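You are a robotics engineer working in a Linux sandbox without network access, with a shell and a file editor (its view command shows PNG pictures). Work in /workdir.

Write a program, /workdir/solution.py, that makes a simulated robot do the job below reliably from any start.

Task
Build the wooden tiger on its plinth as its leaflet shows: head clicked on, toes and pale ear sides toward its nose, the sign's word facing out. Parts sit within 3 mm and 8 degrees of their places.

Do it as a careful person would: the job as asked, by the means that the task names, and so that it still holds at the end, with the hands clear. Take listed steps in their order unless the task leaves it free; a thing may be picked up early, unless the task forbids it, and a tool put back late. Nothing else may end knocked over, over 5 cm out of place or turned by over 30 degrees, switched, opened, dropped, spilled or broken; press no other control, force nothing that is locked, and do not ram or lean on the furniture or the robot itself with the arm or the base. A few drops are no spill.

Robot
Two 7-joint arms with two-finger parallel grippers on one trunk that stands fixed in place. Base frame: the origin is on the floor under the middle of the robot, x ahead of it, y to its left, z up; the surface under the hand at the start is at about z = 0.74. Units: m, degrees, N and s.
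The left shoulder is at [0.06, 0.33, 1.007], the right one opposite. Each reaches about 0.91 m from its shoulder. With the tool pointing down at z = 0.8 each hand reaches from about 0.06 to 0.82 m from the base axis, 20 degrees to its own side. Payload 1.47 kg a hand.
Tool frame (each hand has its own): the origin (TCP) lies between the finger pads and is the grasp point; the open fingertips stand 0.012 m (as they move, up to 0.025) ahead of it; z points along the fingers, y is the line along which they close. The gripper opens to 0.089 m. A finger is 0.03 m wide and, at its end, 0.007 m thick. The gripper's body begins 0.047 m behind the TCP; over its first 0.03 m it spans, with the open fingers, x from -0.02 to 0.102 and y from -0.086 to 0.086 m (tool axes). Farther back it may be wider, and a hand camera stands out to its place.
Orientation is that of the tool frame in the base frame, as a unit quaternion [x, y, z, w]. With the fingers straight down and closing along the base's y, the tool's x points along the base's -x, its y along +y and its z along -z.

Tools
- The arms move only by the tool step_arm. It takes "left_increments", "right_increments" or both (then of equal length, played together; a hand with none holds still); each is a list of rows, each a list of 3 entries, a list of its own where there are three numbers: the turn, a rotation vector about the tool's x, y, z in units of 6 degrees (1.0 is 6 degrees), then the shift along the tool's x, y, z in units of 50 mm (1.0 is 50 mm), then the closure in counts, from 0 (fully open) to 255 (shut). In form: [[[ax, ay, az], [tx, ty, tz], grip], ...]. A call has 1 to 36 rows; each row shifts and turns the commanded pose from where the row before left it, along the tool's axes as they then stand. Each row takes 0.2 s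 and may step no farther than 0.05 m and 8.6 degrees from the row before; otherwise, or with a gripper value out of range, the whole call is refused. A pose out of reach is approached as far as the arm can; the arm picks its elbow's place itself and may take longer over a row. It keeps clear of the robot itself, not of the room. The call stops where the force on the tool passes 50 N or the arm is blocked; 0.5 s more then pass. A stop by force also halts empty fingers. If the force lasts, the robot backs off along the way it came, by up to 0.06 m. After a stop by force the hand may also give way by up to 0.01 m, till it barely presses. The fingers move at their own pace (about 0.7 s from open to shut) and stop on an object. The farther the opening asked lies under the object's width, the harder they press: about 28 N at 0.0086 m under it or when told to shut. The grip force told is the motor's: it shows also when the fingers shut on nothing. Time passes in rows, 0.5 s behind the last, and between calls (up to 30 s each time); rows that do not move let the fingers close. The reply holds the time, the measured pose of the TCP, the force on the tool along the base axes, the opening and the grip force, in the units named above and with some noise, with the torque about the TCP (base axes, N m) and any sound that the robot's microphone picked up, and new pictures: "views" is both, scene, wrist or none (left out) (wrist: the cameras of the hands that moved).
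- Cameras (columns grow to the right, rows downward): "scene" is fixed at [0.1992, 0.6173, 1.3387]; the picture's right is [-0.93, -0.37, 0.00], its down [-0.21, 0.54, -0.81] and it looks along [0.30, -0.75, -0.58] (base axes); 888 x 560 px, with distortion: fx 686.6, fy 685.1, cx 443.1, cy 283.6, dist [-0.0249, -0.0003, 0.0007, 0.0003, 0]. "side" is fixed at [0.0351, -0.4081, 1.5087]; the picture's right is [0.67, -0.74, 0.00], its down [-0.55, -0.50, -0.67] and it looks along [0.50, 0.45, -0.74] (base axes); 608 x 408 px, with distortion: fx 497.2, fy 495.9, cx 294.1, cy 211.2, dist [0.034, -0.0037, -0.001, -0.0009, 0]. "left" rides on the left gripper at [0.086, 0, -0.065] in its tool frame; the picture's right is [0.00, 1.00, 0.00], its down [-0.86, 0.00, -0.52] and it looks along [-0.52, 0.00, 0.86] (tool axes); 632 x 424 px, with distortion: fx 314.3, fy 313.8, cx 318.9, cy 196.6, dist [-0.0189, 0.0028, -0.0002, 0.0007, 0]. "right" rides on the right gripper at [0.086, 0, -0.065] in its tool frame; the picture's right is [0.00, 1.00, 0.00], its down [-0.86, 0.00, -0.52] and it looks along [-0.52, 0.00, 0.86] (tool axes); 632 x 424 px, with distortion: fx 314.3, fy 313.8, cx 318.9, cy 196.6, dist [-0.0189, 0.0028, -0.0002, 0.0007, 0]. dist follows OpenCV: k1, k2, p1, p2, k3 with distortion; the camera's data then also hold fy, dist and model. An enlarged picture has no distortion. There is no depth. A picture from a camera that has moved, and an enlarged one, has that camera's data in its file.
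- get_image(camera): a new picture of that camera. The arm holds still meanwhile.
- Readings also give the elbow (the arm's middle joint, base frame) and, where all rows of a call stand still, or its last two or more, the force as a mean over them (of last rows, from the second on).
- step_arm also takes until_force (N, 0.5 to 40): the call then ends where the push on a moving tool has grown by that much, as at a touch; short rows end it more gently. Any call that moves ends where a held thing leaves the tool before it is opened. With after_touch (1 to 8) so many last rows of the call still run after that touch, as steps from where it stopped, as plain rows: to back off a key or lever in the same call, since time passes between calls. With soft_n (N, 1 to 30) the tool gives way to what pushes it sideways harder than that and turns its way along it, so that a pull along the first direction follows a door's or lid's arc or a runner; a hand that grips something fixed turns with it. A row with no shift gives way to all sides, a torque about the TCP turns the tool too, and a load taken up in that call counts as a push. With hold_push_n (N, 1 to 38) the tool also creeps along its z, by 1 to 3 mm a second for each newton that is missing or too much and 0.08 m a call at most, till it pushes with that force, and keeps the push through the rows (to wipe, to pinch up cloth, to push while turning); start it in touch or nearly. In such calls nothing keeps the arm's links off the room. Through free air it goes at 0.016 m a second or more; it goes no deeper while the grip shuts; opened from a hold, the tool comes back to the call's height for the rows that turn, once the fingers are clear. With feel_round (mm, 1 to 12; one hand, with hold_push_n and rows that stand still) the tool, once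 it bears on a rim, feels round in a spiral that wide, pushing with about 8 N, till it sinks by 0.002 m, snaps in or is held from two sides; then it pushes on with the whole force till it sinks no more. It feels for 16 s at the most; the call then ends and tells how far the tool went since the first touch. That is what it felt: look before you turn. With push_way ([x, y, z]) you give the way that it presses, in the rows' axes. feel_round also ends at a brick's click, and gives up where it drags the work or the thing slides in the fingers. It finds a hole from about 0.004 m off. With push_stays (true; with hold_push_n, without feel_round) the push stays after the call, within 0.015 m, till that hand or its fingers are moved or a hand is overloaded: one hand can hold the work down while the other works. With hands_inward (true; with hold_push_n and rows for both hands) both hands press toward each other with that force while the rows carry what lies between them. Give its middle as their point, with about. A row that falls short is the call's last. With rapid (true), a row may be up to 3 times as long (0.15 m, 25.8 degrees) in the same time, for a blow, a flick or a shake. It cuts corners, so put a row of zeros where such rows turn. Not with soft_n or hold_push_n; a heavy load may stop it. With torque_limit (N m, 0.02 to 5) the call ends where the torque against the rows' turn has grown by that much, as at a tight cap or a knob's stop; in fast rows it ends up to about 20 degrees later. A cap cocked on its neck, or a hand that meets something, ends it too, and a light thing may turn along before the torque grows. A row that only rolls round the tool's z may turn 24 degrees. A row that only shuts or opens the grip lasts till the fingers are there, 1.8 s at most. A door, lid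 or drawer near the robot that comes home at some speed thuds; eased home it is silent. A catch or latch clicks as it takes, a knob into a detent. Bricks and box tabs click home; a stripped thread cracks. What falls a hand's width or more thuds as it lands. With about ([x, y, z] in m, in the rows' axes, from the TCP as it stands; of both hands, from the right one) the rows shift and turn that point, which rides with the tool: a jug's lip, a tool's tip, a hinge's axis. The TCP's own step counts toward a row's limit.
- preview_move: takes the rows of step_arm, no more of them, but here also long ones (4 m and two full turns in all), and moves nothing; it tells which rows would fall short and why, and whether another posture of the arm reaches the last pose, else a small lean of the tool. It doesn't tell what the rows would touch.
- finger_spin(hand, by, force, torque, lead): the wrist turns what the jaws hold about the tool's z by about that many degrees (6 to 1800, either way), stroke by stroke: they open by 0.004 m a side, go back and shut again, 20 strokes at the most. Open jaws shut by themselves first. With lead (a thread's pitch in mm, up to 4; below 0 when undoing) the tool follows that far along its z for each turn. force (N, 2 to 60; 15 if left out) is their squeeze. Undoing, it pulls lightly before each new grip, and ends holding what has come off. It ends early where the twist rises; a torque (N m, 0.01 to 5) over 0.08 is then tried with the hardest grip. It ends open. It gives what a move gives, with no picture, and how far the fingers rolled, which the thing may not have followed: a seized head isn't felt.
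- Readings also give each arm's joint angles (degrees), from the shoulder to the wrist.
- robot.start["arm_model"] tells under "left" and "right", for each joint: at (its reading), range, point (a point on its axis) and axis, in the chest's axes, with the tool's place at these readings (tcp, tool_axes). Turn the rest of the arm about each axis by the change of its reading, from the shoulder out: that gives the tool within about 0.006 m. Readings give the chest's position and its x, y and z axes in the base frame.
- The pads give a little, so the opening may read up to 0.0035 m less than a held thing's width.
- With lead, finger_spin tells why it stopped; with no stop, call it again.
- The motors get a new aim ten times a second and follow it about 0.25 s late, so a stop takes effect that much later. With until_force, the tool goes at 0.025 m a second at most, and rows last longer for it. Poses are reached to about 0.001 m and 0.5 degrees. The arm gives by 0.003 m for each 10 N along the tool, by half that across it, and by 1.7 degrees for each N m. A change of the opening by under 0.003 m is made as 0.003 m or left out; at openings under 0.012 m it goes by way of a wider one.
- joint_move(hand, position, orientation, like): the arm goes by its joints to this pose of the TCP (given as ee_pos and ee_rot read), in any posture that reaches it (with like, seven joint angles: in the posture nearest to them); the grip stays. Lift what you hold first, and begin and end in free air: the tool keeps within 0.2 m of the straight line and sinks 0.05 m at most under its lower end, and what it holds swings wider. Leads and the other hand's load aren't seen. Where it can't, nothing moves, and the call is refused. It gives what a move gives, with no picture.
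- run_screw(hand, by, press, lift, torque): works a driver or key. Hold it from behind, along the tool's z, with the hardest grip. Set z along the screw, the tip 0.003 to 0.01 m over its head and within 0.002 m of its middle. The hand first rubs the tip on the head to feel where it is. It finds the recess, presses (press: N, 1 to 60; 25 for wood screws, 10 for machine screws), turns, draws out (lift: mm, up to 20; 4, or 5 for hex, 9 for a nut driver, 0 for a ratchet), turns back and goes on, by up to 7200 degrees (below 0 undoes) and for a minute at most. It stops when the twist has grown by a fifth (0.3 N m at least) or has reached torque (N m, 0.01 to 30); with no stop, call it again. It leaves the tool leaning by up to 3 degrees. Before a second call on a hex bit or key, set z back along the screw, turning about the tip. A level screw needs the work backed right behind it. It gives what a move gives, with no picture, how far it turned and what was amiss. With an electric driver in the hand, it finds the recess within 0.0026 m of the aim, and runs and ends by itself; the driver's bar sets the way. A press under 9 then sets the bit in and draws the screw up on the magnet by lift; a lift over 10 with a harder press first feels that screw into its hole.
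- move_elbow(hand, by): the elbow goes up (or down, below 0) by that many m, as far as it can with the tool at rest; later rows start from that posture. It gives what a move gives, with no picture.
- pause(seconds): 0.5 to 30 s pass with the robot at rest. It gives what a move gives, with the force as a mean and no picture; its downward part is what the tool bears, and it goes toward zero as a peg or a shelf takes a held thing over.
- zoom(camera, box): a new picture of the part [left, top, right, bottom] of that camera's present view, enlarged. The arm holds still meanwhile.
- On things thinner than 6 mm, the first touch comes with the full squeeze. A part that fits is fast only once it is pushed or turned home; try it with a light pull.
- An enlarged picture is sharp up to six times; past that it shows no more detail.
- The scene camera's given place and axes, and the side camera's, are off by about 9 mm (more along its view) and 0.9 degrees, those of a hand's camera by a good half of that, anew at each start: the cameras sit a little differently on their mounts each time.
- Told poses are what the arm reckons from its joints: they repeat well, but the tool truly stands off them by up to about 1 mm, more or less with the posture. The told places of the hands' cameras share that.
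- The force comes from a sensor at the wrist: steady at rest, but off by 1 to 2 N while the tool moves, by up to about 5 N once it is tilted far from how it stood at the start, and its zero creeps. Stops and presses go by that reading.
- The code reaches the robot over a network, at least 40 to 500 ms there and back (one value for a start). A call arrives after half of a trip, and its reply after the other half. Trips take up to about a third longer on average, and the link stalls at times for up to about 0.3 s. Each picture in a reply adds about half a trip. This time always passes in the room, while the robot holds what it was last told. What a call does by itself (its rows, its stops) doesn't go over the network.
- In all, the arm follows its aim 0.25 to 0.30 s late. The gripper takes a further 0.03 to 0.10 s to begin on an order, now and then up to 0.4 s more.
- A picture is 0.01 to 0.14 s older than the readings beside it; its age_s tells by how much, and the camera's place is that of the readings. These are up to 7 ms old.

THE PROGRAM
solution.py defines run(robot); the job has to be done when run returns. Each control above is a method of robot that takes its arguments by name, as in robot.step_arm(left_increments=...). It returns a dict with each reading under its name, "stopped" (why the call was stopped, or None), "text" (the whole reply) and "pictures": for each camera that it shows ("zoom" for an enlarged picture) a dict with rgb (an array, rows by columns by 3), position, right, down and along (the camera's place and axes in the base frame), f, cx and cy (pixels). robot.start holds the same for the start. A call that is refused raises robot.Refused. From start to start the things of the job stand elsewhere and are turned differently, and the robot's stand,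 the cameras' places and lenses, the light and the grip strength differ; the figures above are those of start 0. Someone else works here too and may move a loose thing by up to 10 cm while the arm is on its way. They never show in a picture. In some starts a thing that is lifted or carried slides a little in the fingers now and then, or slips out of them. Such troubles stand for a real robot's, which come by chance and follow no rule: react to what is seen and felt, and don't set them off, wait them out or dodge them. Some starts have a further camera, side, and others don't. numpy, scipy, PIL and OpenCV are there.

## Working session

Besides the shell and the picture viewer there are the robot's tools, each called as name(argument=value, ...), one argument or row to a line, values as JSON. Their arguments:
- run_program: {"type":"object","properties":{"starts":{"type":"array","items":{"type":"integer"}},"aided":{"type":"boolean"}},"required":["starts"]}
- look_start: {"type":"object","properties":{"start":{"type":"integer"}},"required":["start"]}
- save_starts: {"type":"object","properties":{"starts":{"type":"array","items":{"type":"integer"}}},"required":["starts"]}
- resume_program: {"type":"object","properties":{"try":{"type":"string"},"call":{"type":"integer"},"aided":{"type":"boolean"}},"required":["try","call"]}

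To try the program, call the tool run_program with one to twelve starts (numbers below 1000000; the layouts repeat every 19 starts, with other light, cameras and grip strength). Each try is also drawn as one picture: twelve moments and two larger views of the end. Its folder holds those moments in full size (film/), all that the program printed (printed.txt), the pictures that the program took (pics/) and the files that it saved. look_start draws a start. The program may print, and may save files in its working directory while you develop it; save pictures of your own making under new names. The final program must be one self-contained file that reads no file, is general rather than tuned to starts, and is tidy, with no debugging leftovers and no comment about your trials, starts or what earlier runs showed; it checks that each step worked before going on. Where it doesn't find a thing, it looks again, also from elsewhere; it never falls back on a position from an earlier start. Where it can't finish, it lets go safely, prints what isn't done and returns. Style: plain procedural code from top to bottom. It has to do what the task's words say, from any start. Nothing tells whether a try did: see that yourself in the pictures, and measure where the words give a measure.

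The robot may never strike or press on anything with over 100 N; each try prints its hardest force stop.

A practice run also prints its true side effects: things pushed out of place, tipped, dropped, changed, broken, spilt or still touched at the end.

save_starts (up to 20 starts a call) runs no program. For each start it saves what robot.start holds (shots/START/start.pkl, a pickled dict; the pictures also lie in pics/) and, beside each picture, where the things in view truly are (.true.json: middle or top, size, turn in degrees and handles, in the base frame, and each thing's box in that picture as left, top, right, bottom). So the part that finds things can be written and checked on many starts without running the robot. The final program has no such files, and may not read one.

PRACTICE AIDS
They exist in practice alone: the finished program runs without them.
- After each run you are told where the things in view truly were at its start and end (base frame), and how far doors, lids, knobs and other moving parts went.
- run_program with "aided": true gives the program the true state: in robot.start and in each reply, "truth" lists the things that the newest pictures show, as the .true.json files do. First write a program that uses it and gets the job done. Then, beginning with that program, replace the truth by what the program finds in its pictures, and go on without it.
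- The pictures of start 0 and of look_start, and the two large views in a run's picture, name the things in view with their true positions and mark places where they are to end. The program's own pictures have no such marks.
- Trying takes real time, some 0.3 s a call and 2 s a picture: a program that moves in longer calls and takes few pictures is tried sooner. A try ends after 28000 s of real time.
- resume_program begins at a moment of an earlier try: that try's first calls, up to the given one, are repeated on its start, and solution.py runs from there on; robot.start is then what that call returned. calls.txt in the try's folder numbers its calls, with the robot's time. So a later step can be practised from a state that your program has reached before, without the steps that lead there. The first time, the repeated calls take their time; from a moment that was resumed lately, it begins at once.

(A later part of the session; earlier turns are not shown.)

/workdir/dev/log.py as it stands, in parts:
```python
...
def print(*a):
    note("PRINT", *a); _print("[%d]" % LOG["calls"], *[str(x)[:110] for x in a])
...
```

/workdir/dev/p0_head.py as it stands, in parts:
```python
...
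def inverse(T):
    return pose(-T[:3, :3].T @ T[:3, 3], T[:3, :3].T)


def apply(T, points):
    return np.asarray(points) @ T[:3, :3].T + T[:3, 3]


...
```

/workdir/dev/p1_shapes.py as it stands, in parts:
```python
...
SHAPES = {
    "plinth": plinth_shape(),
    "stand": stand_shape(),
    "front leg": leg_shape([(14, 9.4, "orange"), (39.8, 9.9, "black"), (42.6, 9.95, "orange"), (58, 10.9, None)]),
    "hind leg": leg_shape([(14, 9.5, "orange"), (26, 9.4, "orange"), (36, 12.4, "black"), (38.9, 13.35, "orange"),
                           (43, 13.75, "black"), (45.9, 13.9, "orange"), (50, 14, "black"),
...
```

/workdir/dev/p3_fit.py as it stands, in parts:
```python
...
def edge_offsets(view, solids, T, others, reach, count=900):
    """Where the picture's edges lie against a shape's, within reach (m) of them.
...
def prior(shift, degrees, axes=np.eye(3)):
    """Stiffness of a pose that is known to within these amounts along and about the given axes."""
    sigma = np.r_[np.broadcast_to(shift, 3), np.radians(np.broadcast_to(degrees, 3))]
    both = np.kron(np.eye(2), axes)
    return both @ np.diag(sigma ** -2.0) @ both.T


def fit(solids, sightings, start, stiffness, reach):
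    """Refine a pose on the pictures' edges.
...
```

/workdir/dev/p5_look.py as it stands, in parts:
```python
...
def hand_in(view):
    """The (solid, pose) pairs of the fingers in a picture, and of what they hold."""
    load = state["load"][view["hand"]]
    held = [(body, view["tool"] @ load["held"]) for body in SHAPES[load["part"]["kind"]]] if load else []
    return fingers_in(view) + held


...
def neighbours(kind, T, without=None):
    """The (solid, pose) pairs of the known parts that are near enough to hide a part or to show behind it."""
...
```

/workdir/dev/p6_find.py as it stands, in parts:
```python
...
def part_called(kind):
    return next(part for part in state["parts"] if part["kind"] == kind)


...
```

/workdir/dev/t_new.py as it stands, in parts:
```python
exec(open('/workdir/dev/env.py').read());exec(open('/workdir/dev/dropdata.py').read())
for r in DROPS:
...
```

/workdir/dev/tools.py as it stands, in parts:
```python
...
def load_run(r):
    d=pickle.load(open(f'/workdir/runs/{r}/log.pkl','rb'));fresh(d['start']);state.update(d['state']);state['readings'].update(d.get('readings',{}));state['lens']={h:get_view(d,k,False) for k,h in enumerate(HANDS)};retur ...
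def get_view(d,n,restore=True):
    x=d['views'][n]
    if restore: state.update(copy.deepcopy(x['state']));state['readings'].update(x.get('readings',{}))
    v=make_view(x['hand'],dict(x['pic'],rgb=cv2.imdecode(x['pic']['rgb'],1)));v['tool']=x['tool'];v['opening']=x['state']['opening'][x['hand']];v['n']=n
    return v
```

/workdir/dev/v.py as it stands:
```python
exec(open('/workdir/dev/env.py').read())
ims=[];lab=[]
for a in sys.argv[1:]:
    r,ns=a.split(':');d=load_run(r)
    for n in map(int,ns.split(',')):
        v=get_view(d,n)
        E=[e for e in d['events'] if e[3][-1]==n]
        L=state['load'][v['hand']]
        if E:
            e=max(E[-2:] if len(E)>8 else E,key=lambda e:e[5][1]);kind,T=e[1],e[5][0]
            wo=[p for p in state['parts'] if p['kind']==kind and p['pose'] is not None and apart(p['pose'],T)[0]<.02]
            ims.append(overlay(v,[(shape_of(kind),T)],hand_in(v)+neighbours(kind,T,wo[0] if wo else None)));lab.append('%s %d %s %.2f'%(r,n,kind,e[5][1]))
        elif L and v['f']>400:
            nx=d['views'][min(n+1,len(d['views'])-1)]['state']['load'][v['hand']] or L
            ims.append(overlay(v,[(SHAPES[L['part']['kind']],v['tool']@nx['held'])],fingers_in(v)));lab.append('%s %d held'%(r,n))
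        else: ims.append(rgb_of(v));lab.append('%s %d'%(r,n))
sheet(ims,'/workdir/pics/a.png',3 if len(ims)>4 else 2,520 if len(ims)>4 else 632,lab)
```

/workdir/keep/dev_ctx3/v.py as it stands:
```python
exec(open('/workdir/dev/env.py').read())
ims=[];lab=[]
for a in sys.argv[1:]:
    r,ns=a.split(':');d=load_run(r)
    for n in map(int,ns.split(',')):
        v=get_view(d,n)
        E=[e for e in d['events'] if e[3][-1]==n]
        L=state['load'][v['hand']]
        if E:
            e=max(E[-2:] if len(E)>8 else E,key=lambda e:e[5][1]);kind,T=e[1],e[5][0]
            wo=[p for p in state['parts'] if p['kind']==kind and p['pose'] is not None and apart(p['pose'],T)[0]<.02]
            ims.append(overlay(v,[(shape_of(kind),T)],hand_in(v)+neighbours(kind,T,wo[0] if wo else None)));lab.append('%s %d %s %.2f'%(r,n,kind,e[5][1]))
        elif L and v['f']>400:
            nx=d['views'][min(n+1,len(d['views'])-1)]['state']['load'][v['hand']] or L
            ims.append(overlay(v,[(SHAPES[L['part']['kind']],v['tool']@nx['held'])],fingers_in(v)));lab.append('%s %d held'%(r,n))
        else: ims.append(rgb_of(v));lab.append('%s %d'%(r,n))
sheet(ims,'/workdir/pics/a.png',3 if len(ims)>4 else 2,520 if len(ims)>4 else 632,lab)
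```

```bash
cd /workdir && python dev/v.py 015_start0:120,122,131,132,60,69,70,71,96 && grep -v "^\S* \S*     [lr] " runs/015_start5/log.txt | awk -F'[][ ]' '$2>=195' | grep -v confirm | cut -c1-150 | head -130
```

```text
[196 368s] DROP ruff 0.1 (542 156 823)
[198 371s] PRINT Taking stock, since the ruff was dropped.
[238 456s] search (542 159 754) r 53 [77, 78] True 0.91 [('ruff', '(540 161 748)', '(-0.01 0.01 1.00)')]
[238 456s]   plan ruff 2.5 cpu 2
[240 468s] take left ruff (0 0 26) slant 1 cost 0.4
[243 472s]   measure ruff [79] (1.4 -2.5 1.1)(-0.4 0.3 0.5) 0.96 628 
[246 477s]   measure ruff [79, 80] (-0.3 0.1 -0.9)(-0.0 0.3 -0.1) 0.93 709 
[248 481s]   gap 45.6 of 48.8
[252 486s]   in hand [81] (0.0 0.1 0.2)(-0.0 0.2 0.2) 0.85 562
[253 486s]   measure body [82] (0.7 -1.9 0.3)(-0.1 0.0 -0.0) 0.90 1341 
[257 490s]   in hand [83] (-0.0 -0.0 0.0)(-0.0 -0.0 0.3) 0.85 584
[258 490s]   measure body [84, 82] (-0.2 -0.0 -0.1)(-0.0 0.0 0.0) 0.89 1341 
[258 490s] push ruff home (436.9 195.4 889.0)
[261 501s]   pushed ruff (0.3 0.4 0.9)(0.1 -0.1 0.2)
[264 504s]   measure ruff [85] (0.6 0.8 2.0)(0.0 -0.0 0.5) 0.93 599 
[264 504s] MOUNTED 5 ruff (-0.8 0.6 2.0)(0.0 0.0 0.5)
[264 504s]   plan head 0.1 cpu 0
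[265 507s] take right head (-0 0 38) slant 0 cost 0.0
[270 516s]   measure head [86] (-0.9 -1.3 0.3)(0.3 0.1 0.1) 1.00 771 
[273 520s]   measure head [86, 87] (-0.0 0.1 0.2)(0.3 0.0 -0.0) 0.99 848 
[274 522s]   gap 55.9 of 56.0
[277 526s]   in hand [88] (-0.0 -0.0 0.1)(-0.2 -0.4 -0.3) 0.89 819
[278 526s]   measure body [89] (-0.9 1.4 -0.5)(0.2 0.1 0.0) 0.90 825 
[281 530s]   in hand [90] (0.1 0.0 -0.0)(0.1 0.3 -0.0) 0.89 834
[282 530s]   measure body [91, 89] (0.1 0.0 0.0)(0.0 0.1 -0.1) 0.89 826 
[282 530s] push head home (436.9 196.8 915.5)
[287 539s]   pushed head (-0.1 0.3 8.7)(-0.1 -0.4 0.1)
[291 546s]   measure head [92] (0.0 0.2 4.9)(-0.2 -0.5 0.1) 1.00 794 
[299 562s]   measure head [93] (0.1 0.4 1.5)(-0.0 -0.2 0.3) 0.98 776 
[299 562s] MOUNTED 6 head (-0.4 0.1 1.5)(0.2 -0.0 0.3)
[299 562s]   plan ear 0.3 cpu 0
[299 562s]   plan ear 0.3 cpu 0
[301 567s] take left ear (0 0 44) slant 1 cost 0.2
[305 573s]   measure ear [94] (-1.5 -2.1 0.6)(-0.6 -0.4 1.1) 0.87 233 
[308 577s]   measure ear [94, 95] (0.7 0.0 1.1)(0.5 -0.3 0.9) 0.85 255 
[310 580s]   gap 8.0 of 7.8
[313 584s] DROP ear 0.1 (466 -100 847)
[315 587s] PRINT Taking stock, since the ear was dropped.
[349 649s] identify ear [110] 5 (454 -135 762) yaw 60 0.18 144 rival ear 0.14 217 rejected
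[352 657s] search (304 585 766) r 55 [111] False None []
[355 666s] search (853 -203 781) r 33 [112] False None []
[358 675s] search (767 521 750) r 50 [113] False None []
[361 684s] search (742 -440 755) r 66 [114] False None []
[365 697s] search (451 -87 761) r 60 [115, 116] True 0.89 [('ear', '(467 -100 774)', '(0.00 -0.01 1.00)')]
[365 697s]   plan ear 3.5 cpu 5
[365 697s]   plan ear 2.1 cpu 2
[367 711s] take left ear (0 0 50) slant 1 cost 1.5
[371 717s]   measure ear [117] (-0.4 -1.9 0.4)(-0.4 -1.1 0.2) 0.78 271 
[374 722s]   measure ear [117, 118] (0.1 0.1 0.2)(-0.4 -0.2 0.9) 0.96 305 
[375 725s]   gap 8.0 of 7.8
[379 730s]   in hand [119] (-0.7 -0.5 0.9)(0.6 0.5 2.4) 0.94 207
[380 730s]   measure head [120] (-1.1 -0.2 -0.3)(0.1 0.1 -0.0) 0.96 483 
[384 734s]   in hand [121] (-0.2 -0.0 0.3)(-0.1 0.6 0.7) 0.92 214
[385 734s]   measure head [122, 120] (-0.1 0.1 -0.0)(0.0 0.1 -0.0) 0.95 482 
[385 734s] push ear home (453.8 191.6 966.8)
[390 745s]   pushed ear (0.4 -0.3 -1.6)(-0.0 -0.2 0.0)
[393 748s]   measure ear [123] (3.3 -1.2 0.9)(-0.1 -0.0 2.6) 0.97 239 
[393 748s] PRINT Taking stock, since the ear does not sit in its place.
[428 810s]   plan ear 0.5 cpu 0
[429 816s] take right ear (0 0 44) slant 1 cost 0.2
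[433 824s]   measure ear [139] (0.5 0.4 0.4)(0.5 -0.2 -0.2) 0.99 243 
[436 828s]   measure ear [139, 140] (-0.2 0.3 0.5)(0.6 0.4 0.1) 0.91 262 
[438 830s]   gap 8.0 of 7.8
[442 836s]   in hand [141] (0.2 0.4 0.0)(0.4 1.7 0.4) 0.89 200
[443 836s]   measure head [142] (-1.7 2.0 0.5)(0.2 0.1 -0.2) 0.95 585 
[447 840s]   in hand [143] (0.2 0.2 -0.3)(0.4 0.1 -1.2) 0.95 203
[448 840s]   measure head [144, 142] (0.0 -0.1 -0.1)(0.1 0.1 0.1) 0.96 585 
[448 840s] push ear home (423.5 191.3 959.1)
[458 858s]   pushed ear (-1.2 0.0 -0.2)(-0.5 -0.2 0.2)
[461 861s]   measure ear [145] (-1.4 -0.3 -0.2)(0.1 0.6 -0.2) 1.00 240 
[461 861s] MOUNTED 8 ear (0.3 -1.4 -0.3)(-0.6 0.1 -0.2)
[461 861s]   plan tail 5.7 cpu 3
[463 870s] take left tail (4 20 13) slant 1 cost 0.4
[467 878s]   measure tail [146] (-0.9 -0.1 -0.1)(0.5 -0.5 0.1) 0.98 456 
[470 883s]   measure tail [146, 147] (-0.1 -0.2 -0.3)(-0.5 0.6 0.1) 0.94 472 
[472 885s]   gap 16.0 of 15.9
[474 887s]   in hand [148] (-0.9 0.0 0.3)(-0.3 0.6 0.6) 0.86 354
[474 887s] PASS left
[476 892s] DROP tail 0.4 (451 -8 943)
[478 894s] PRINT Taking stock, since the tail was dropped.
[513 972s] identify tail [163] 9 (437 -180 788) yaw -69 0.08 262 rival tail 0.10 376 rejected
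[515 978s] search (729 -358 761) r 70 [164] False None []
[519 990s] search (470 -15 751) r 64 [165, 166] True 0.89 [('tail', '(472 -11 747)', '(0.18 0.98 -0.07)')]
[519 990s]   plan tail 7.1 cpu 3
[519 990s] take right tail (6 20 33) slant 2 cost 1.4
[522 1001s]   measure tail [167] (0.5 -0.0 -0.2)(-1.0 0.4 0.1) 0.97 440 
[525 1005s]   measure tail [167, 168] (0.4 0.1 -0.8)(-0.8 -0.7 0.1) 0.95 499 
[527 1008s]   gap 15.6 of 15.6
[529 1009s]   in hand [169] (0.4 0.1 -0.6)(-0.2 0.6 2.2) 0.97 434
[529 1009s] PASS right
[532 1019s]   in hand [170] (0.4 -0.1 -0.1)(-0.2 0.1 0.2) 0.93 420
[532 1019s] take left tail (17 0 81) slant 48 cost 0.0
[535 1024s]   measure tail [171] (1.1 -1.7 0.9)(-0.4 1.3 1.1) 0.90 265 
[538 1028s]   measure tail [171, 172] (-0.2 -0.3 -0.2)(0.0 -0.0 -0.2) 0.98 276 
[539 1030s]   gap 12.1 of 12.0
[541 1033s]   passed True
[545 1040s]   in hand [173] (-0.0 0.1 0.2)(0.1 0.0 0.3) 0.95 303
[546 1040s]   measure body [174] (1.9 -1.5 0.5)(-0.0 -0.0 -0.1) 0.94 1054 
[550 1045s]   in hand [175] (-0.1 0.0 0.1)(-0.1 0.2 -0.1) 0.96 308
[551 1045s]   measure body [176, 174] (-0.1 -0.1 0.1)(0.1 0.0 0.0) 0.94 1055 
[551 1045s] push tail home (439.0 75.5 933.1)
[566 1070s]   pushed tail (-0.2 0.5 -0.4)(0.2 -0.1 0.1)
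[569 1073s]   measure tail [177] (-0.1 0.5 -0.4)(0.4 -0.2 0.4) 0.96 426 
[569 1073s] MOUNTED 9 tail (-0.5 -0.1 -0.4)(0.2 0.4 0.4)
[569 1073s]   plan sign 3.3 cpu 3
[570 1080s] take right sign (0 -4 40) slant 15 cost 0.4
[574 1086s]   measure sign [178] (-1.6 0.0 -0.5)(0.2 -0.2 0.2) 0.93 859 
[577 1090s]   measure sign [178, 179] (0.0 0.1 0.1)(0.3 0.1 -0.0) 0.84 955 
[579 1093s]   gap 70.0 of 70.0
[583 1099s]   in hand [180] (0.1 0.0 -0.8)(0.3 1.1 -0.2) 0.82 1138
[584 1099s]   measure plinth [181] (-0.8 0.1 0.3)(0.1 -0.2 0.0) 0.79 974 
[588 1107s]   in hand [182] (0.0 0.0 0.0)(0.0 0.0 0.0) 0.00 0
[592 1114s]   in hand [183] (-0.0 0.0 -0.0)(0.1 0.3 0.1) 0.84 1122
[593 1114s]   measure plinth [184] (-0.4 -0.4 0.9)(-0.3 -0.1 -0.0) 0.88 940 
[597 1121s]   in hand [185] (0.0 0.0 0.0)(0.0 0.0 0.0) 0.00 0
[601 1128s]   in hand [186] (0.1 -0.0 -0.0)(0.1 -0.2 0.1) 0.84 1111
[602 1128s]   measure plinth [187] (-0.2 0.2 0.3)(-0.2 -0.0 0.1) 0.87 992 
[606 1136s]   in hand [188] (0.0 0.0 0.0)(0.0 0.0 0.0) 0.00 0
[610 1142s]   in hand [189] (0.1 -0.0 -0.0)(-0.0 -0.1 -0.1) 0.87 1115
[611 1142s]   measure plinth [190] (0.3 -0.2 -0.2)(-0.0 -0.0 0.0) 0.87 965 
[615 1151s]   in hand [191] (0.0 0.0 0.0)(0.0 0.0 0.0) 0.00 0
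[615 1151s] SET ASIDE right
[619 1162s]   in hand [192] (0.1 0.1 -0.1)(0.0 -0.6 0.0) 0.97 1102
[624 1172s]   measure sign [193] (1.2 -0.5 -0.4)(-0.1 -0.4 0.1) 0.97 1037 
[624 1172s]   plan sign 3.3 cpu 2
[624 1172s] take right sign (0 -4 40) slant 15 cost 0.4
[626 1176s]   measure sign [194] (0.0 -0.0 -0.5)(0.2 -0.0 0.1) 0.99 1049 
[629 1180s]   measure sign [194, 195] (-0.1 -0.1 -0.0)(0.1 0.2 -0.1) 1.00 1124 
[630 1182s]   gap 70.0 of 70.0
[635 1194s]   in hand [196] (-0.6 0.0 0.5)(0.1 0.9 0.0) 0.87 1126
```

View /workdir/pics/a.png

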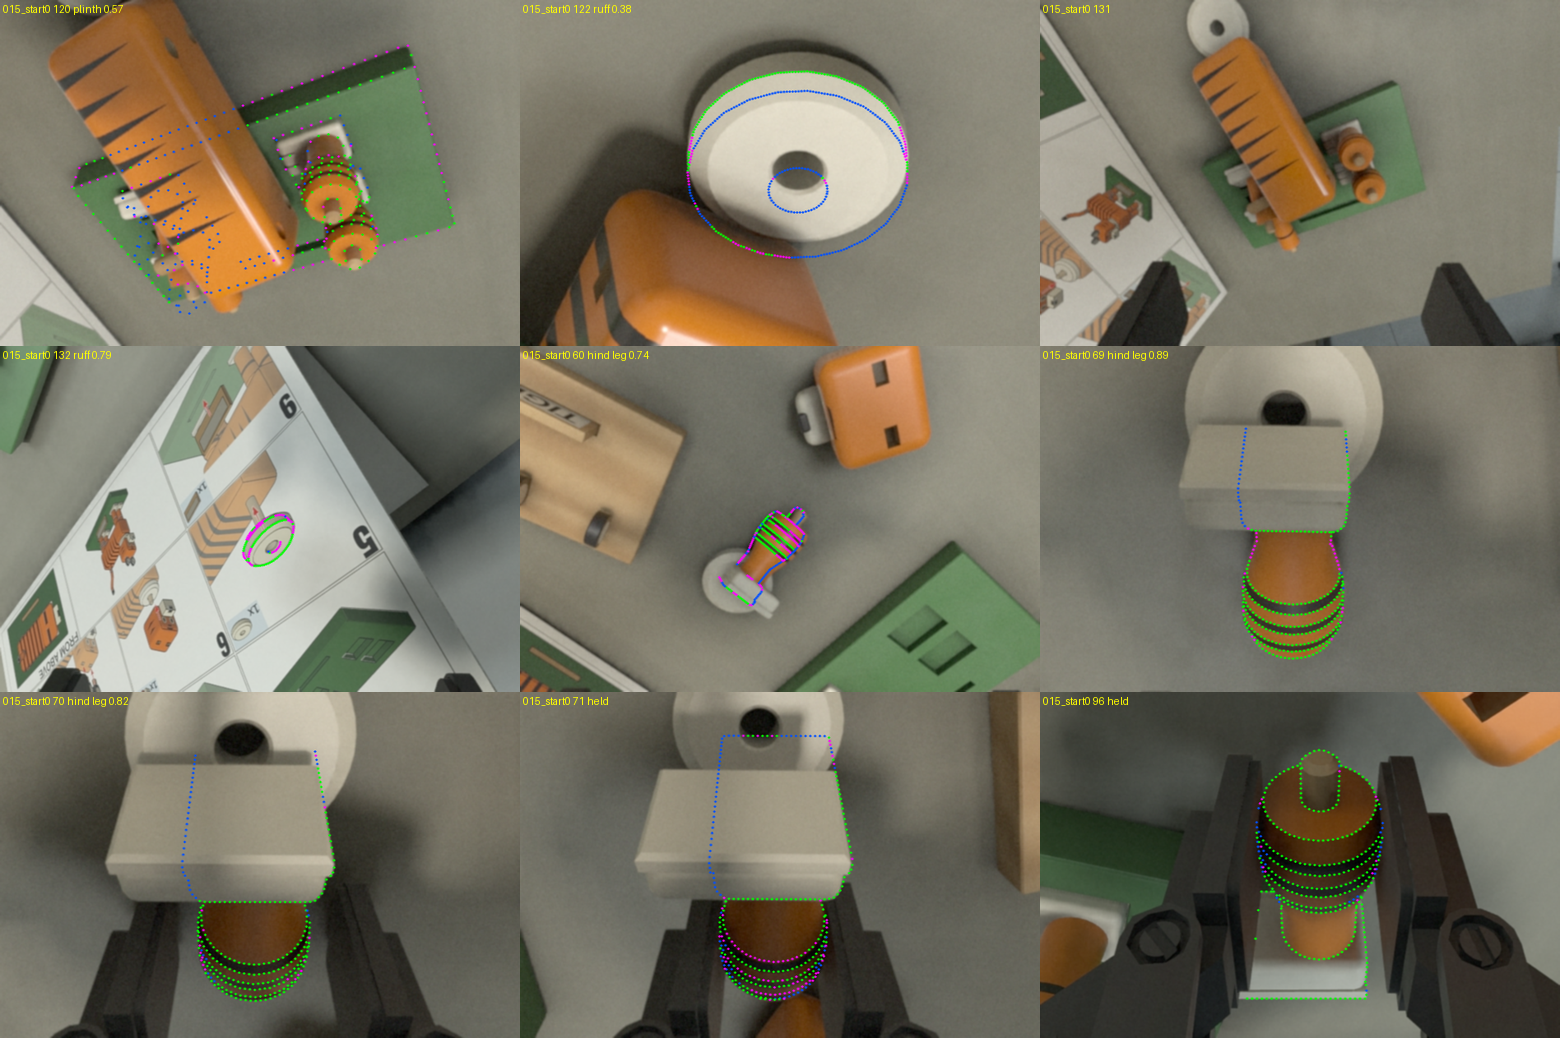

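```bash
cd /workdir && awk -F'[][ ]' '$2>=282 && $2<=299' runs/015_start5/log.txt | grep "     [lr] " | cut -c1-150;  grep -v "^\S* \S*     [lr] " runs/015_start5/log.txt | awk -F'[][ ]' '$2>=660' | grep -v "confirm \(plinth\|stand\)" | cut -c1-420 | head -60; python dev/v.py 015_start5:182,123,92,181
```

```text
[287 539s]     r {'until_f': 4} rel (-0.1 0.3 8.7) F (-1.0 -0.1 0.1) (-0.02 -0.11 0.01) gap 0.0559 TOUCH 
[288 542s]     r {'until_f': 22} rel (0.2 0.7 4.6) F (-2.1 -2.7 10.9) (-0.03 -0.07 0.01) gap 0.0559  
[295 554s]     r {'until_f': 4} rel (-0.3 0.2 39.2) F (-0.9 -0.7 0.7) (0.04 -0.12 0.01) gap 0.0 TOUCH 
[296 558s]     r {'until_f': 30} rel (1.4 1.2 38.2) F (-1.9 -3.7 16.1) (-0.23 0.01 0.01) gap 0.0  
[297 560s]     r {} rel (-1.9 -0.9 84.1) F (-0.9 -0.5 -0.3) (0.05 -0.14 0.00) gap 0.0  ['heard: snap']
[662 1235s]   in hand [205] (0.0 0.0 -0.1)(0.1 0.2 0.1) 0.91 1132
[663 1235s]   measure plinth [206] (0.1 -0.1 0.0)(-0.0 0.0 -0.0) 0.91 932 
[667 1243s]   in hand [207] (0.0 0.0 0.0)(0.0 0.0 0.0) 0.00 0
[667 1243s] SET ASIDE right
[670 1255s] PRINT Taking stock, since the sign slipped out of the fingers.
[697 1308s]   confirm tail 9 [218] (0.7 1.4 -0.0)(-0.0 0.3 0.1) 0.90/454 
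[699 1310s]   confirm ear 8 [219] (0.3 1.3 -0.0)(0.2 0.5 2.2) 0.88/148 0.59/222 
[701 1318s]   confirm ear 7 [220] (1.1 3.0 -1.5)(0.7 0.5 3.2) 0.99/130 0.65/237 
[703 1326s]   confirm head 6 [221] (2.1 1.6 -0.2)(0.4 -0.1 0.5) 0.97/387 
[705 1330s] identify sign [222] 5 (402 -109 760) yaw 60 0.46 699 rival sign 0.33 989 rejected
[709 1340s] search (622 -175 752) r 61 [223, 224] True 0.82 [('sign', '(625 -177 743)', '(-0.00 1.00 0.01)')]
[709 1340s]   plan sign 10.8 cpu 8
[709 1340s] take right sign (0 23 17) slant 0 cost 2.0
[712 1355s]   measure sign [225] (-0.1 0.2 -0.4)(-0.6 0.2 0.1) 0.96 570 
[715 1359s]   measure sign [225, 226] (-0.1 0.1 -0.3)(0.1 0.4 0.0) 0.94 716 
[717 1362s]   gap 34.0 of 34.0
[719 1364s]   in hand [227] (0.2 0.2 -0.1)(0.3 -0.1 0.4) 0.83 618
[719 1364s] PASS right
[721 1372s]   in hand [228] (0.0 -0.2 -0.3)(0.2 0.1 0.3) 0.88 647
[721 1372s] take left sign (0 -5 36) slant 60 cost 0.2
[724 1377s]   measure sign [229] (1.5 -3.1 0.9)(0.5 0.2 0.3) 0.94 1449 
[727 1381s]   measure sign [229, 230] (-0.1 0.4 0.1)(0.1 -0.0 -0.1) 0.95 1560 
[728 1384s]   gap 70.0 of 70.0
[730 1386s]   passed True
[731 1389s] REFUSED joint_move {'hand': 'left', 'position': [0.33657823122276775, 0.1477089566956977, 0.9459810345176148], 'like': [40.004814078645204, -44.240569903682115, 2.691696170864776, 165.85036339668656, -30.366292935438217, 38.52106692492083, -116.56389293293194], 'orientation': [-0.004168115750923954, 0.9636708967975761, -0.0018823365800723932, 0.26705333977586104]} ['(15 -7 6 132 76 55 60)', '(-43 -40 0 12
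[731 1389s] PRINT Taking stock, since a move was refused: it found no way there; nothing moved.
[755 1436s]   confirm tail 9 [241] (-0.4 0.5 -0.3)(0.1 -0.0 -0.0) 0.91/370 
[757 1443s]   confirm ear 8 [242] (0.5 0.3 -0.4)(-0.0 -0.2 -0.0) 0.87/158 0.57/244 
[758 1443s]   confirm ear 7 [243] (0.2 1.5 -0.9)(0.5 -0.0 -0.1) 1.00/122 0.60/205 
[760 1451s]   confirm head 6 [244] (0.4 0.4 -0.5)(0.0 -0.1 0.2) 0.94/408 
[765 1464s]   in hand [245] (-0.3 0.1 2.1)(-0.1 -3.2 -0.0) 0.44 1469
[766 1464s]   measure plinth [246] (1.6 -1.8 -0.5)(0.0 0.0 -0.1) 0.75 1045 x19
[770 1476s]   in hand [247] (-0.5 -0.0 0.3)(0.1 -0.4 0.1) 0.81 1686
[771 1476s]   measure plinth [248, 246] (-0.1 -0.0 -0.1)(0.0 0.3 0.0) 0.81 1052 
[771 1476s] push sign home (377.9 146.2 791.1)
[781 1492s]   pushed sign (-0.3 -0.8 0.3)(0.0 0.0 0.0)
[784 1495s]   measure sign [249] (-0.5 -0.7 0.3)(0.0 0.8 0.2) 0.88 1219 
[784 1495s] MOUNTED 10 sign (0.7 -0.5 0.3)(-0.8 0.0 0.2)
[785 1495s]   confirm sign 10 [250] (0.0 -0.0 0.0)(-0.0 0.1 -0.0) 0.90/1219 0.68/797 0.91/605 0.54/805 
[788 1501s]   confirm tail 9 [251] (-0.8 0.4 0.1)(0.2 0.2 -0.4) 0.87/461 
[790 1504s]   confirm ear 8 [252] (-1.0 0.9 -0.8)(-0.2 -0.9 -0.8) 0.84/149 0.57/226 
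[792 1507s]   confirm ear 7 [253] (-2.6 -0.0 -1.0)(0.5 -0.1 -1.5) 0.96/104 0.55/174 
[794 1511s]   confirm head 6 [254] (-3.1 -0.2 -0.1)(-0.3 -0.4 -0.0) 0.92/419 
[795 1514s] PRINT The tiger is built.
```

View /workdir/pics/a.png

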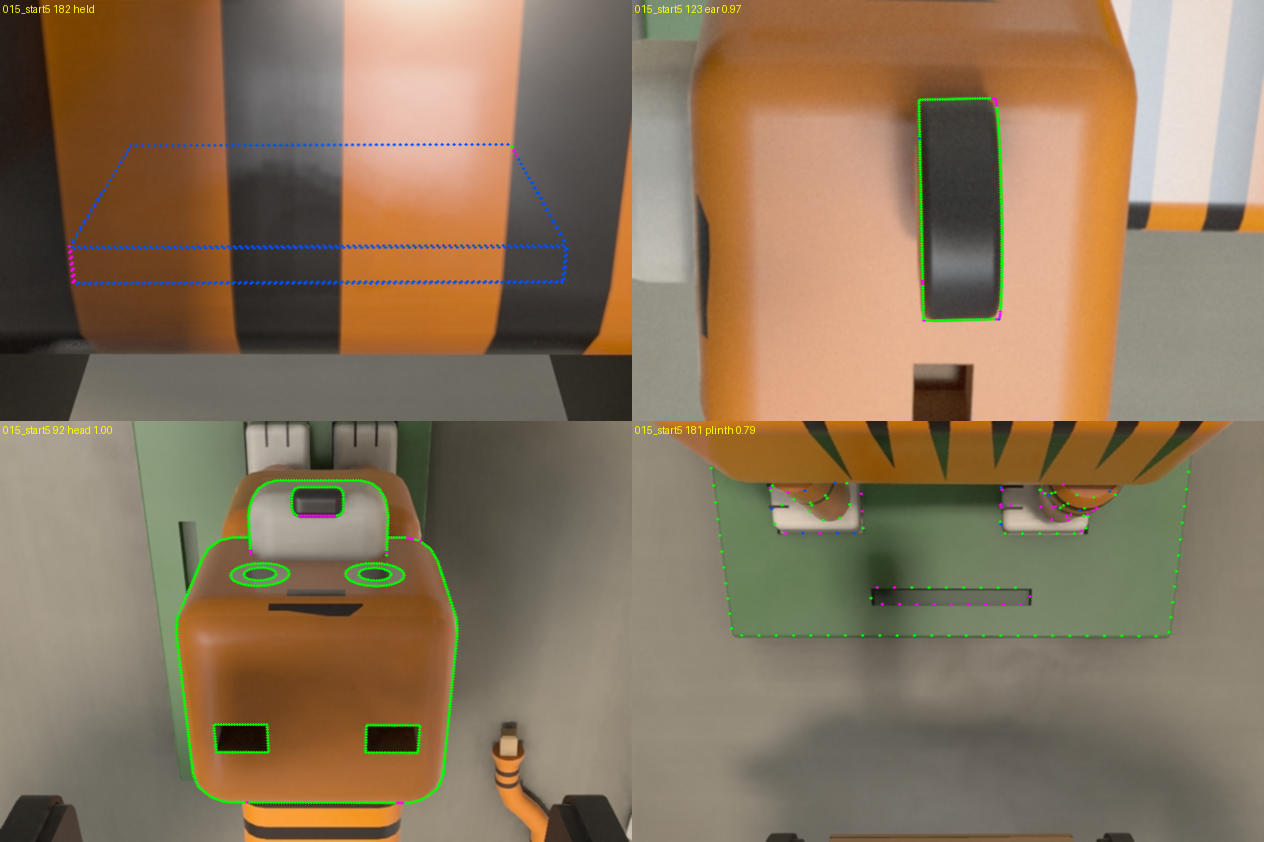

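```bash
cd /workdir && for r in runs/012_start* runs/015_start5; do grep -B1 -A1 "until_f': 22" $r/log.txt | cut -c1-130; done; grep -n "^28[78]\|^29[5-7]" runs/015_start5/calls.txt | cut -c1-300; grep REFUSED runs/015_start5/log.txt | cut -c380-; cat > dev/t_slot.py <<'EOF'
exec(open('/workdir/dev/env.py').read())
for r in ['012_start0','012_start1','012_start2','012_start3','012_start6','012_start10','015_start5']:
    d=load_run(r);out=[]
    E=[e for e in d['events'] if e[1]=='plinth' and len(e[3])==2 and e[5][1]>.8][:2]
    for e in E:
        for n in e[3]:
            v=get_view(d,n);T=e[5][0];oth=hand_in(v)
            T=fit(SHAPES['plinth'][:2],[(v,np.eye(4),oth+neighbours('plinth',T,part_called('plinth')))],T,prior(.002,.5),.0015)
            row=[]
            for b in SHAPES['plinth'][2:3]:
                pl,ways,off,w=edge_offsets(v,[b],T,oth,.0015)
                L=apply(inverse(T),pl)*1e3;W=ways@T[:3,:3];c=b['points'].mean(0)*1e3
                for ax,s in((0,-1),(0,1),(1,-1),(1,1)):
                    m=(W[:,ax]*s>.5)&(w>.3)&(np.abs(L[:,ax]-c[ax])>(34 if ax==0 else 3.4))
                    row.append(np.median(L[m,ax]+off[m]*1e3/W[m,ax]) if m.sum()>1 else np.nan)
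            out.append(row)
    print(r,np.nanmedian(out,0))
EOF
python dev/t_slot.py 2>/dev/null
```

```text
[232 363s]   pushed head (-0.0 -0.4 9.6)(-0.1 -0.0 -0.2)
[233 366s]     l {'until_f': 22} rel (1.2 -0.4 4.6) F (-3.9 1.6 13.6) (0.00 0.10 0.00) gap 0.056  
[236 370s]   refit head [71] (0.0 -0.7 4.3)(-0.2 -0.0 0.0) 1.00 614
[623 1019s]   pushed head (0.2 0.0 9.8)(-0.0 -0.0 0.0)
[624 1022s]     r {'until_f': 22} rel (1.4 0.2 5.3) F (-2.4 -1.4 11.4) (-0.08 0.18 0.00) gap 0.056  
[627 1026s]   refit head [214] (0.4 0.7 5.0)(0.2 -0.2 -0.0) 1.00 800
[224 334s]   pushed head (0.1 0.1 9.1)(-0.3 0.2 -0.2)
[225 337s]     l {'until_f': 22} rel (1.6 -0.3 5.1) F (-2.8 0.8 11.2) (0.03 0.15 -0.02) gap 0.056  
[228 341s]   refit head [71] (-0.3 -0.4 5.1)(0.1 -0.0 -0.1) 0.99 781
[407 637s]   pushed head (0.2 0.0 9.4)(0.0 0.1 0.0)
[408 640s]     r {'until_f': 22} rel (1.0 1.0 4.8) F (-2.6 -2.3 12.3) (-0.13 0.13 0.00) gap 0.0559  
[411 644s]   refit head [137] (0.2 0.1 4.6)(-0.3 0.0 0.2) 0.99 793
[239 410s]   pushed head (-0.0 -0.0 10.3)(-0.2 -0.1 -0.4)
[240 413s]     l {'until_f': 22} rel (0.4 -0.5 5.7) F (-3.3 1.9 13.2) (0.11 0.18 0.01) gap 0.056  
[243 417s]   refit head [71] (0.4 -0.0 5.4)(-0.3 -0.4 -0.5) 0.97 613
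[287 539s]   pushed head (-0.1 0.3 8.7)(-0.1 -0.4 0.1)
[288 542s]     r {'until_f': 22} rel (0.2 0.7 4.6) F (-2.1 -2.7 10.9) (-0.03 -0.07 0.01) gap 0.0559  
[291 546s]   measure head [92] (0.0 0.2 4.9)(-0.2 -0.5 0.1) 1.00 794 
287:287 538.8 s step_arm
288:288 542.2 s step_arm
295:295 553.6 s step_arm
296:296 557.9 s step_arm
297:297 559.9 s step_arm
['(15 -7 6 132 76 55 60)', '(-43 -40 0 120 1 99 2)'] it found no way there; nothing moved
012_start0 [-35.93  35.53 -44.01 -37.44]
012_start1 [-35.58  35.77 -43.6  -36.77]
012_start2 [-35.61  35.53 -43.98 -37.05]
012_start3 [-35.39  35.88 -43.48 -36.66]
012_start6 [-35.33  35.65 -44.02 -37.11]
012_start10 [-35.9   35.18 -43.64 -36.96]
015_start5 [-35.66  35.69 -43.85 -37.46]
```

```bash
cd /workdir && for r in runs/012_start*; do grep -B1 -A1 "until_f': 30" $r/log.txt | cut -c1-140; done; grep -h "until_f': 8" runs/012_start0/log.txt | head -3 | cut -c1-140; ls runs | head -40 | tr '\n' ' '; grep -il snap runs/0{08,09,10,11}*/printed.txt; grep -h -i -B6 -A2 snap runs/011_start6/printed.txt | cut -c1-170 | head -40
```

```text
[240 377s]     l {'until_f': 4} rel (0.7 0.1 37.6) F (-0.3 0.1 0.3) (-0.01 -0.03 0.00) gap 0.0 TOUCH 
[241 381s]     l {'until_f': 30} rel (2.0 -0.3 33.1) F (-3.8 2.2 18.7) (0.14 0.15 -0.02) gap 0.0  ['heard: snap']
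[244 384s]   refit head [72] (0.2 -1.3 -0.1)(-0.2 0.1 -0.0) 0.99 608
[631 1033s]     r {'until_f': 4} rel (0.6 0.7 39.1) F (0.5 -0.1 0.7) (0.05 0.10 0.01) gap 0.0 TOUCH 
[632 1037s]     r {'until_f': 30} rel (1.7 0.8 33.9) F (-1.4 -1.2 13.6) (0.02 0.25 0.01) gap 0.0  ['heard: snap']
[635 1041s]   refit head [215] (0.3 0.6 -0.1)(0.1 -0.2 -0.0) 0.99 768
[232 348s]     l {'until_f': 4} rel (0.2 -0.5 34.3) F (-0.2 0.3 0.6) (-0.02 0.04 -0.03) gap 0.0 TOUCH 
[233 352s]     l {'until_f': 30} rel (0.5 -0.9 29.2) F (-2.1 1.3 12.9) (0.06 0.21 -0.03) gap 0.0  ['heard: snap']
[236 356s]   refit head [72] (0.0 -0.3 0.2)(-0.1 -0.3 0.0) 0.99 756
[415 651s]     r {'until_f': 4} rel (1.0 1.6 38.3) F (0.1 -0.2 0.3) (-0.02 0.01 0.01) gap 0.0 TOUCH 
[416 655s]     r {'until_f': 30} rel (1.4 2.1 33.4) F (-1.6 -2.9 15.0) (-0.28 0.11 0.01) gap 0.0  ['heard: snap']
[419 659s]   refit head [138] (0.2 0.0 0.0)(-0.0 -0.1 0.4) 0.99 765
[247 424s]     l {'until_f': 4} rel (-0.1 -0.7 39.3) F (0.5 -0.2 0.7) (0.05 0.02 0.01) gap 0.0 TOUCH 
[248 428s]     l {'until_f': 30} rel (0.3 -1.6 34.4) F (-4.4 2.6 16.6) (0.14 0.28 0.02) gap 0.0  ['heard: snap']
[251 432s]   refit head [72] (0.9 -0.2 0.7)(-0.1 0.1 -0.5) 0.96 611
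[233 415s]     l {'until_f': 8} rel (-1.3 -0.3 1.1) F (0.1 0.3 -2.0) (-0.01 0.01 0.02) gap 0.056 TOUCH 
002_start16 003_start4 004_start4 004_start5 005_start4 006_start0 006_start1 006_start10 006_start13 006_start14 006_start17 006_start2 006_start3 006_start4 006_start5 006_start7 006_start9 007_start0 007_start10 007_start6 008_start0 009_start0 009_start10 009_start6 010_start6 011_start6 012_start0 012_start1 012_start10 012_start2 012_start3 012_start6 013_start1 013_start13 013_start2 013_start5 013_start6 014_start0 014_start11 014_start12 runs/011_start6/printed.txt
-4.1 9.2 [] []
-4.5 11.0 [] []
-5.0 13.3 [] []
-5.4 15.1 [] []
-5.4 16.2 [] []
-9.9 13.0 ['heard: snap'] [('heard', 'snap')]
-9.8 15.9 [] []
-9.9 16.7 [] []
```

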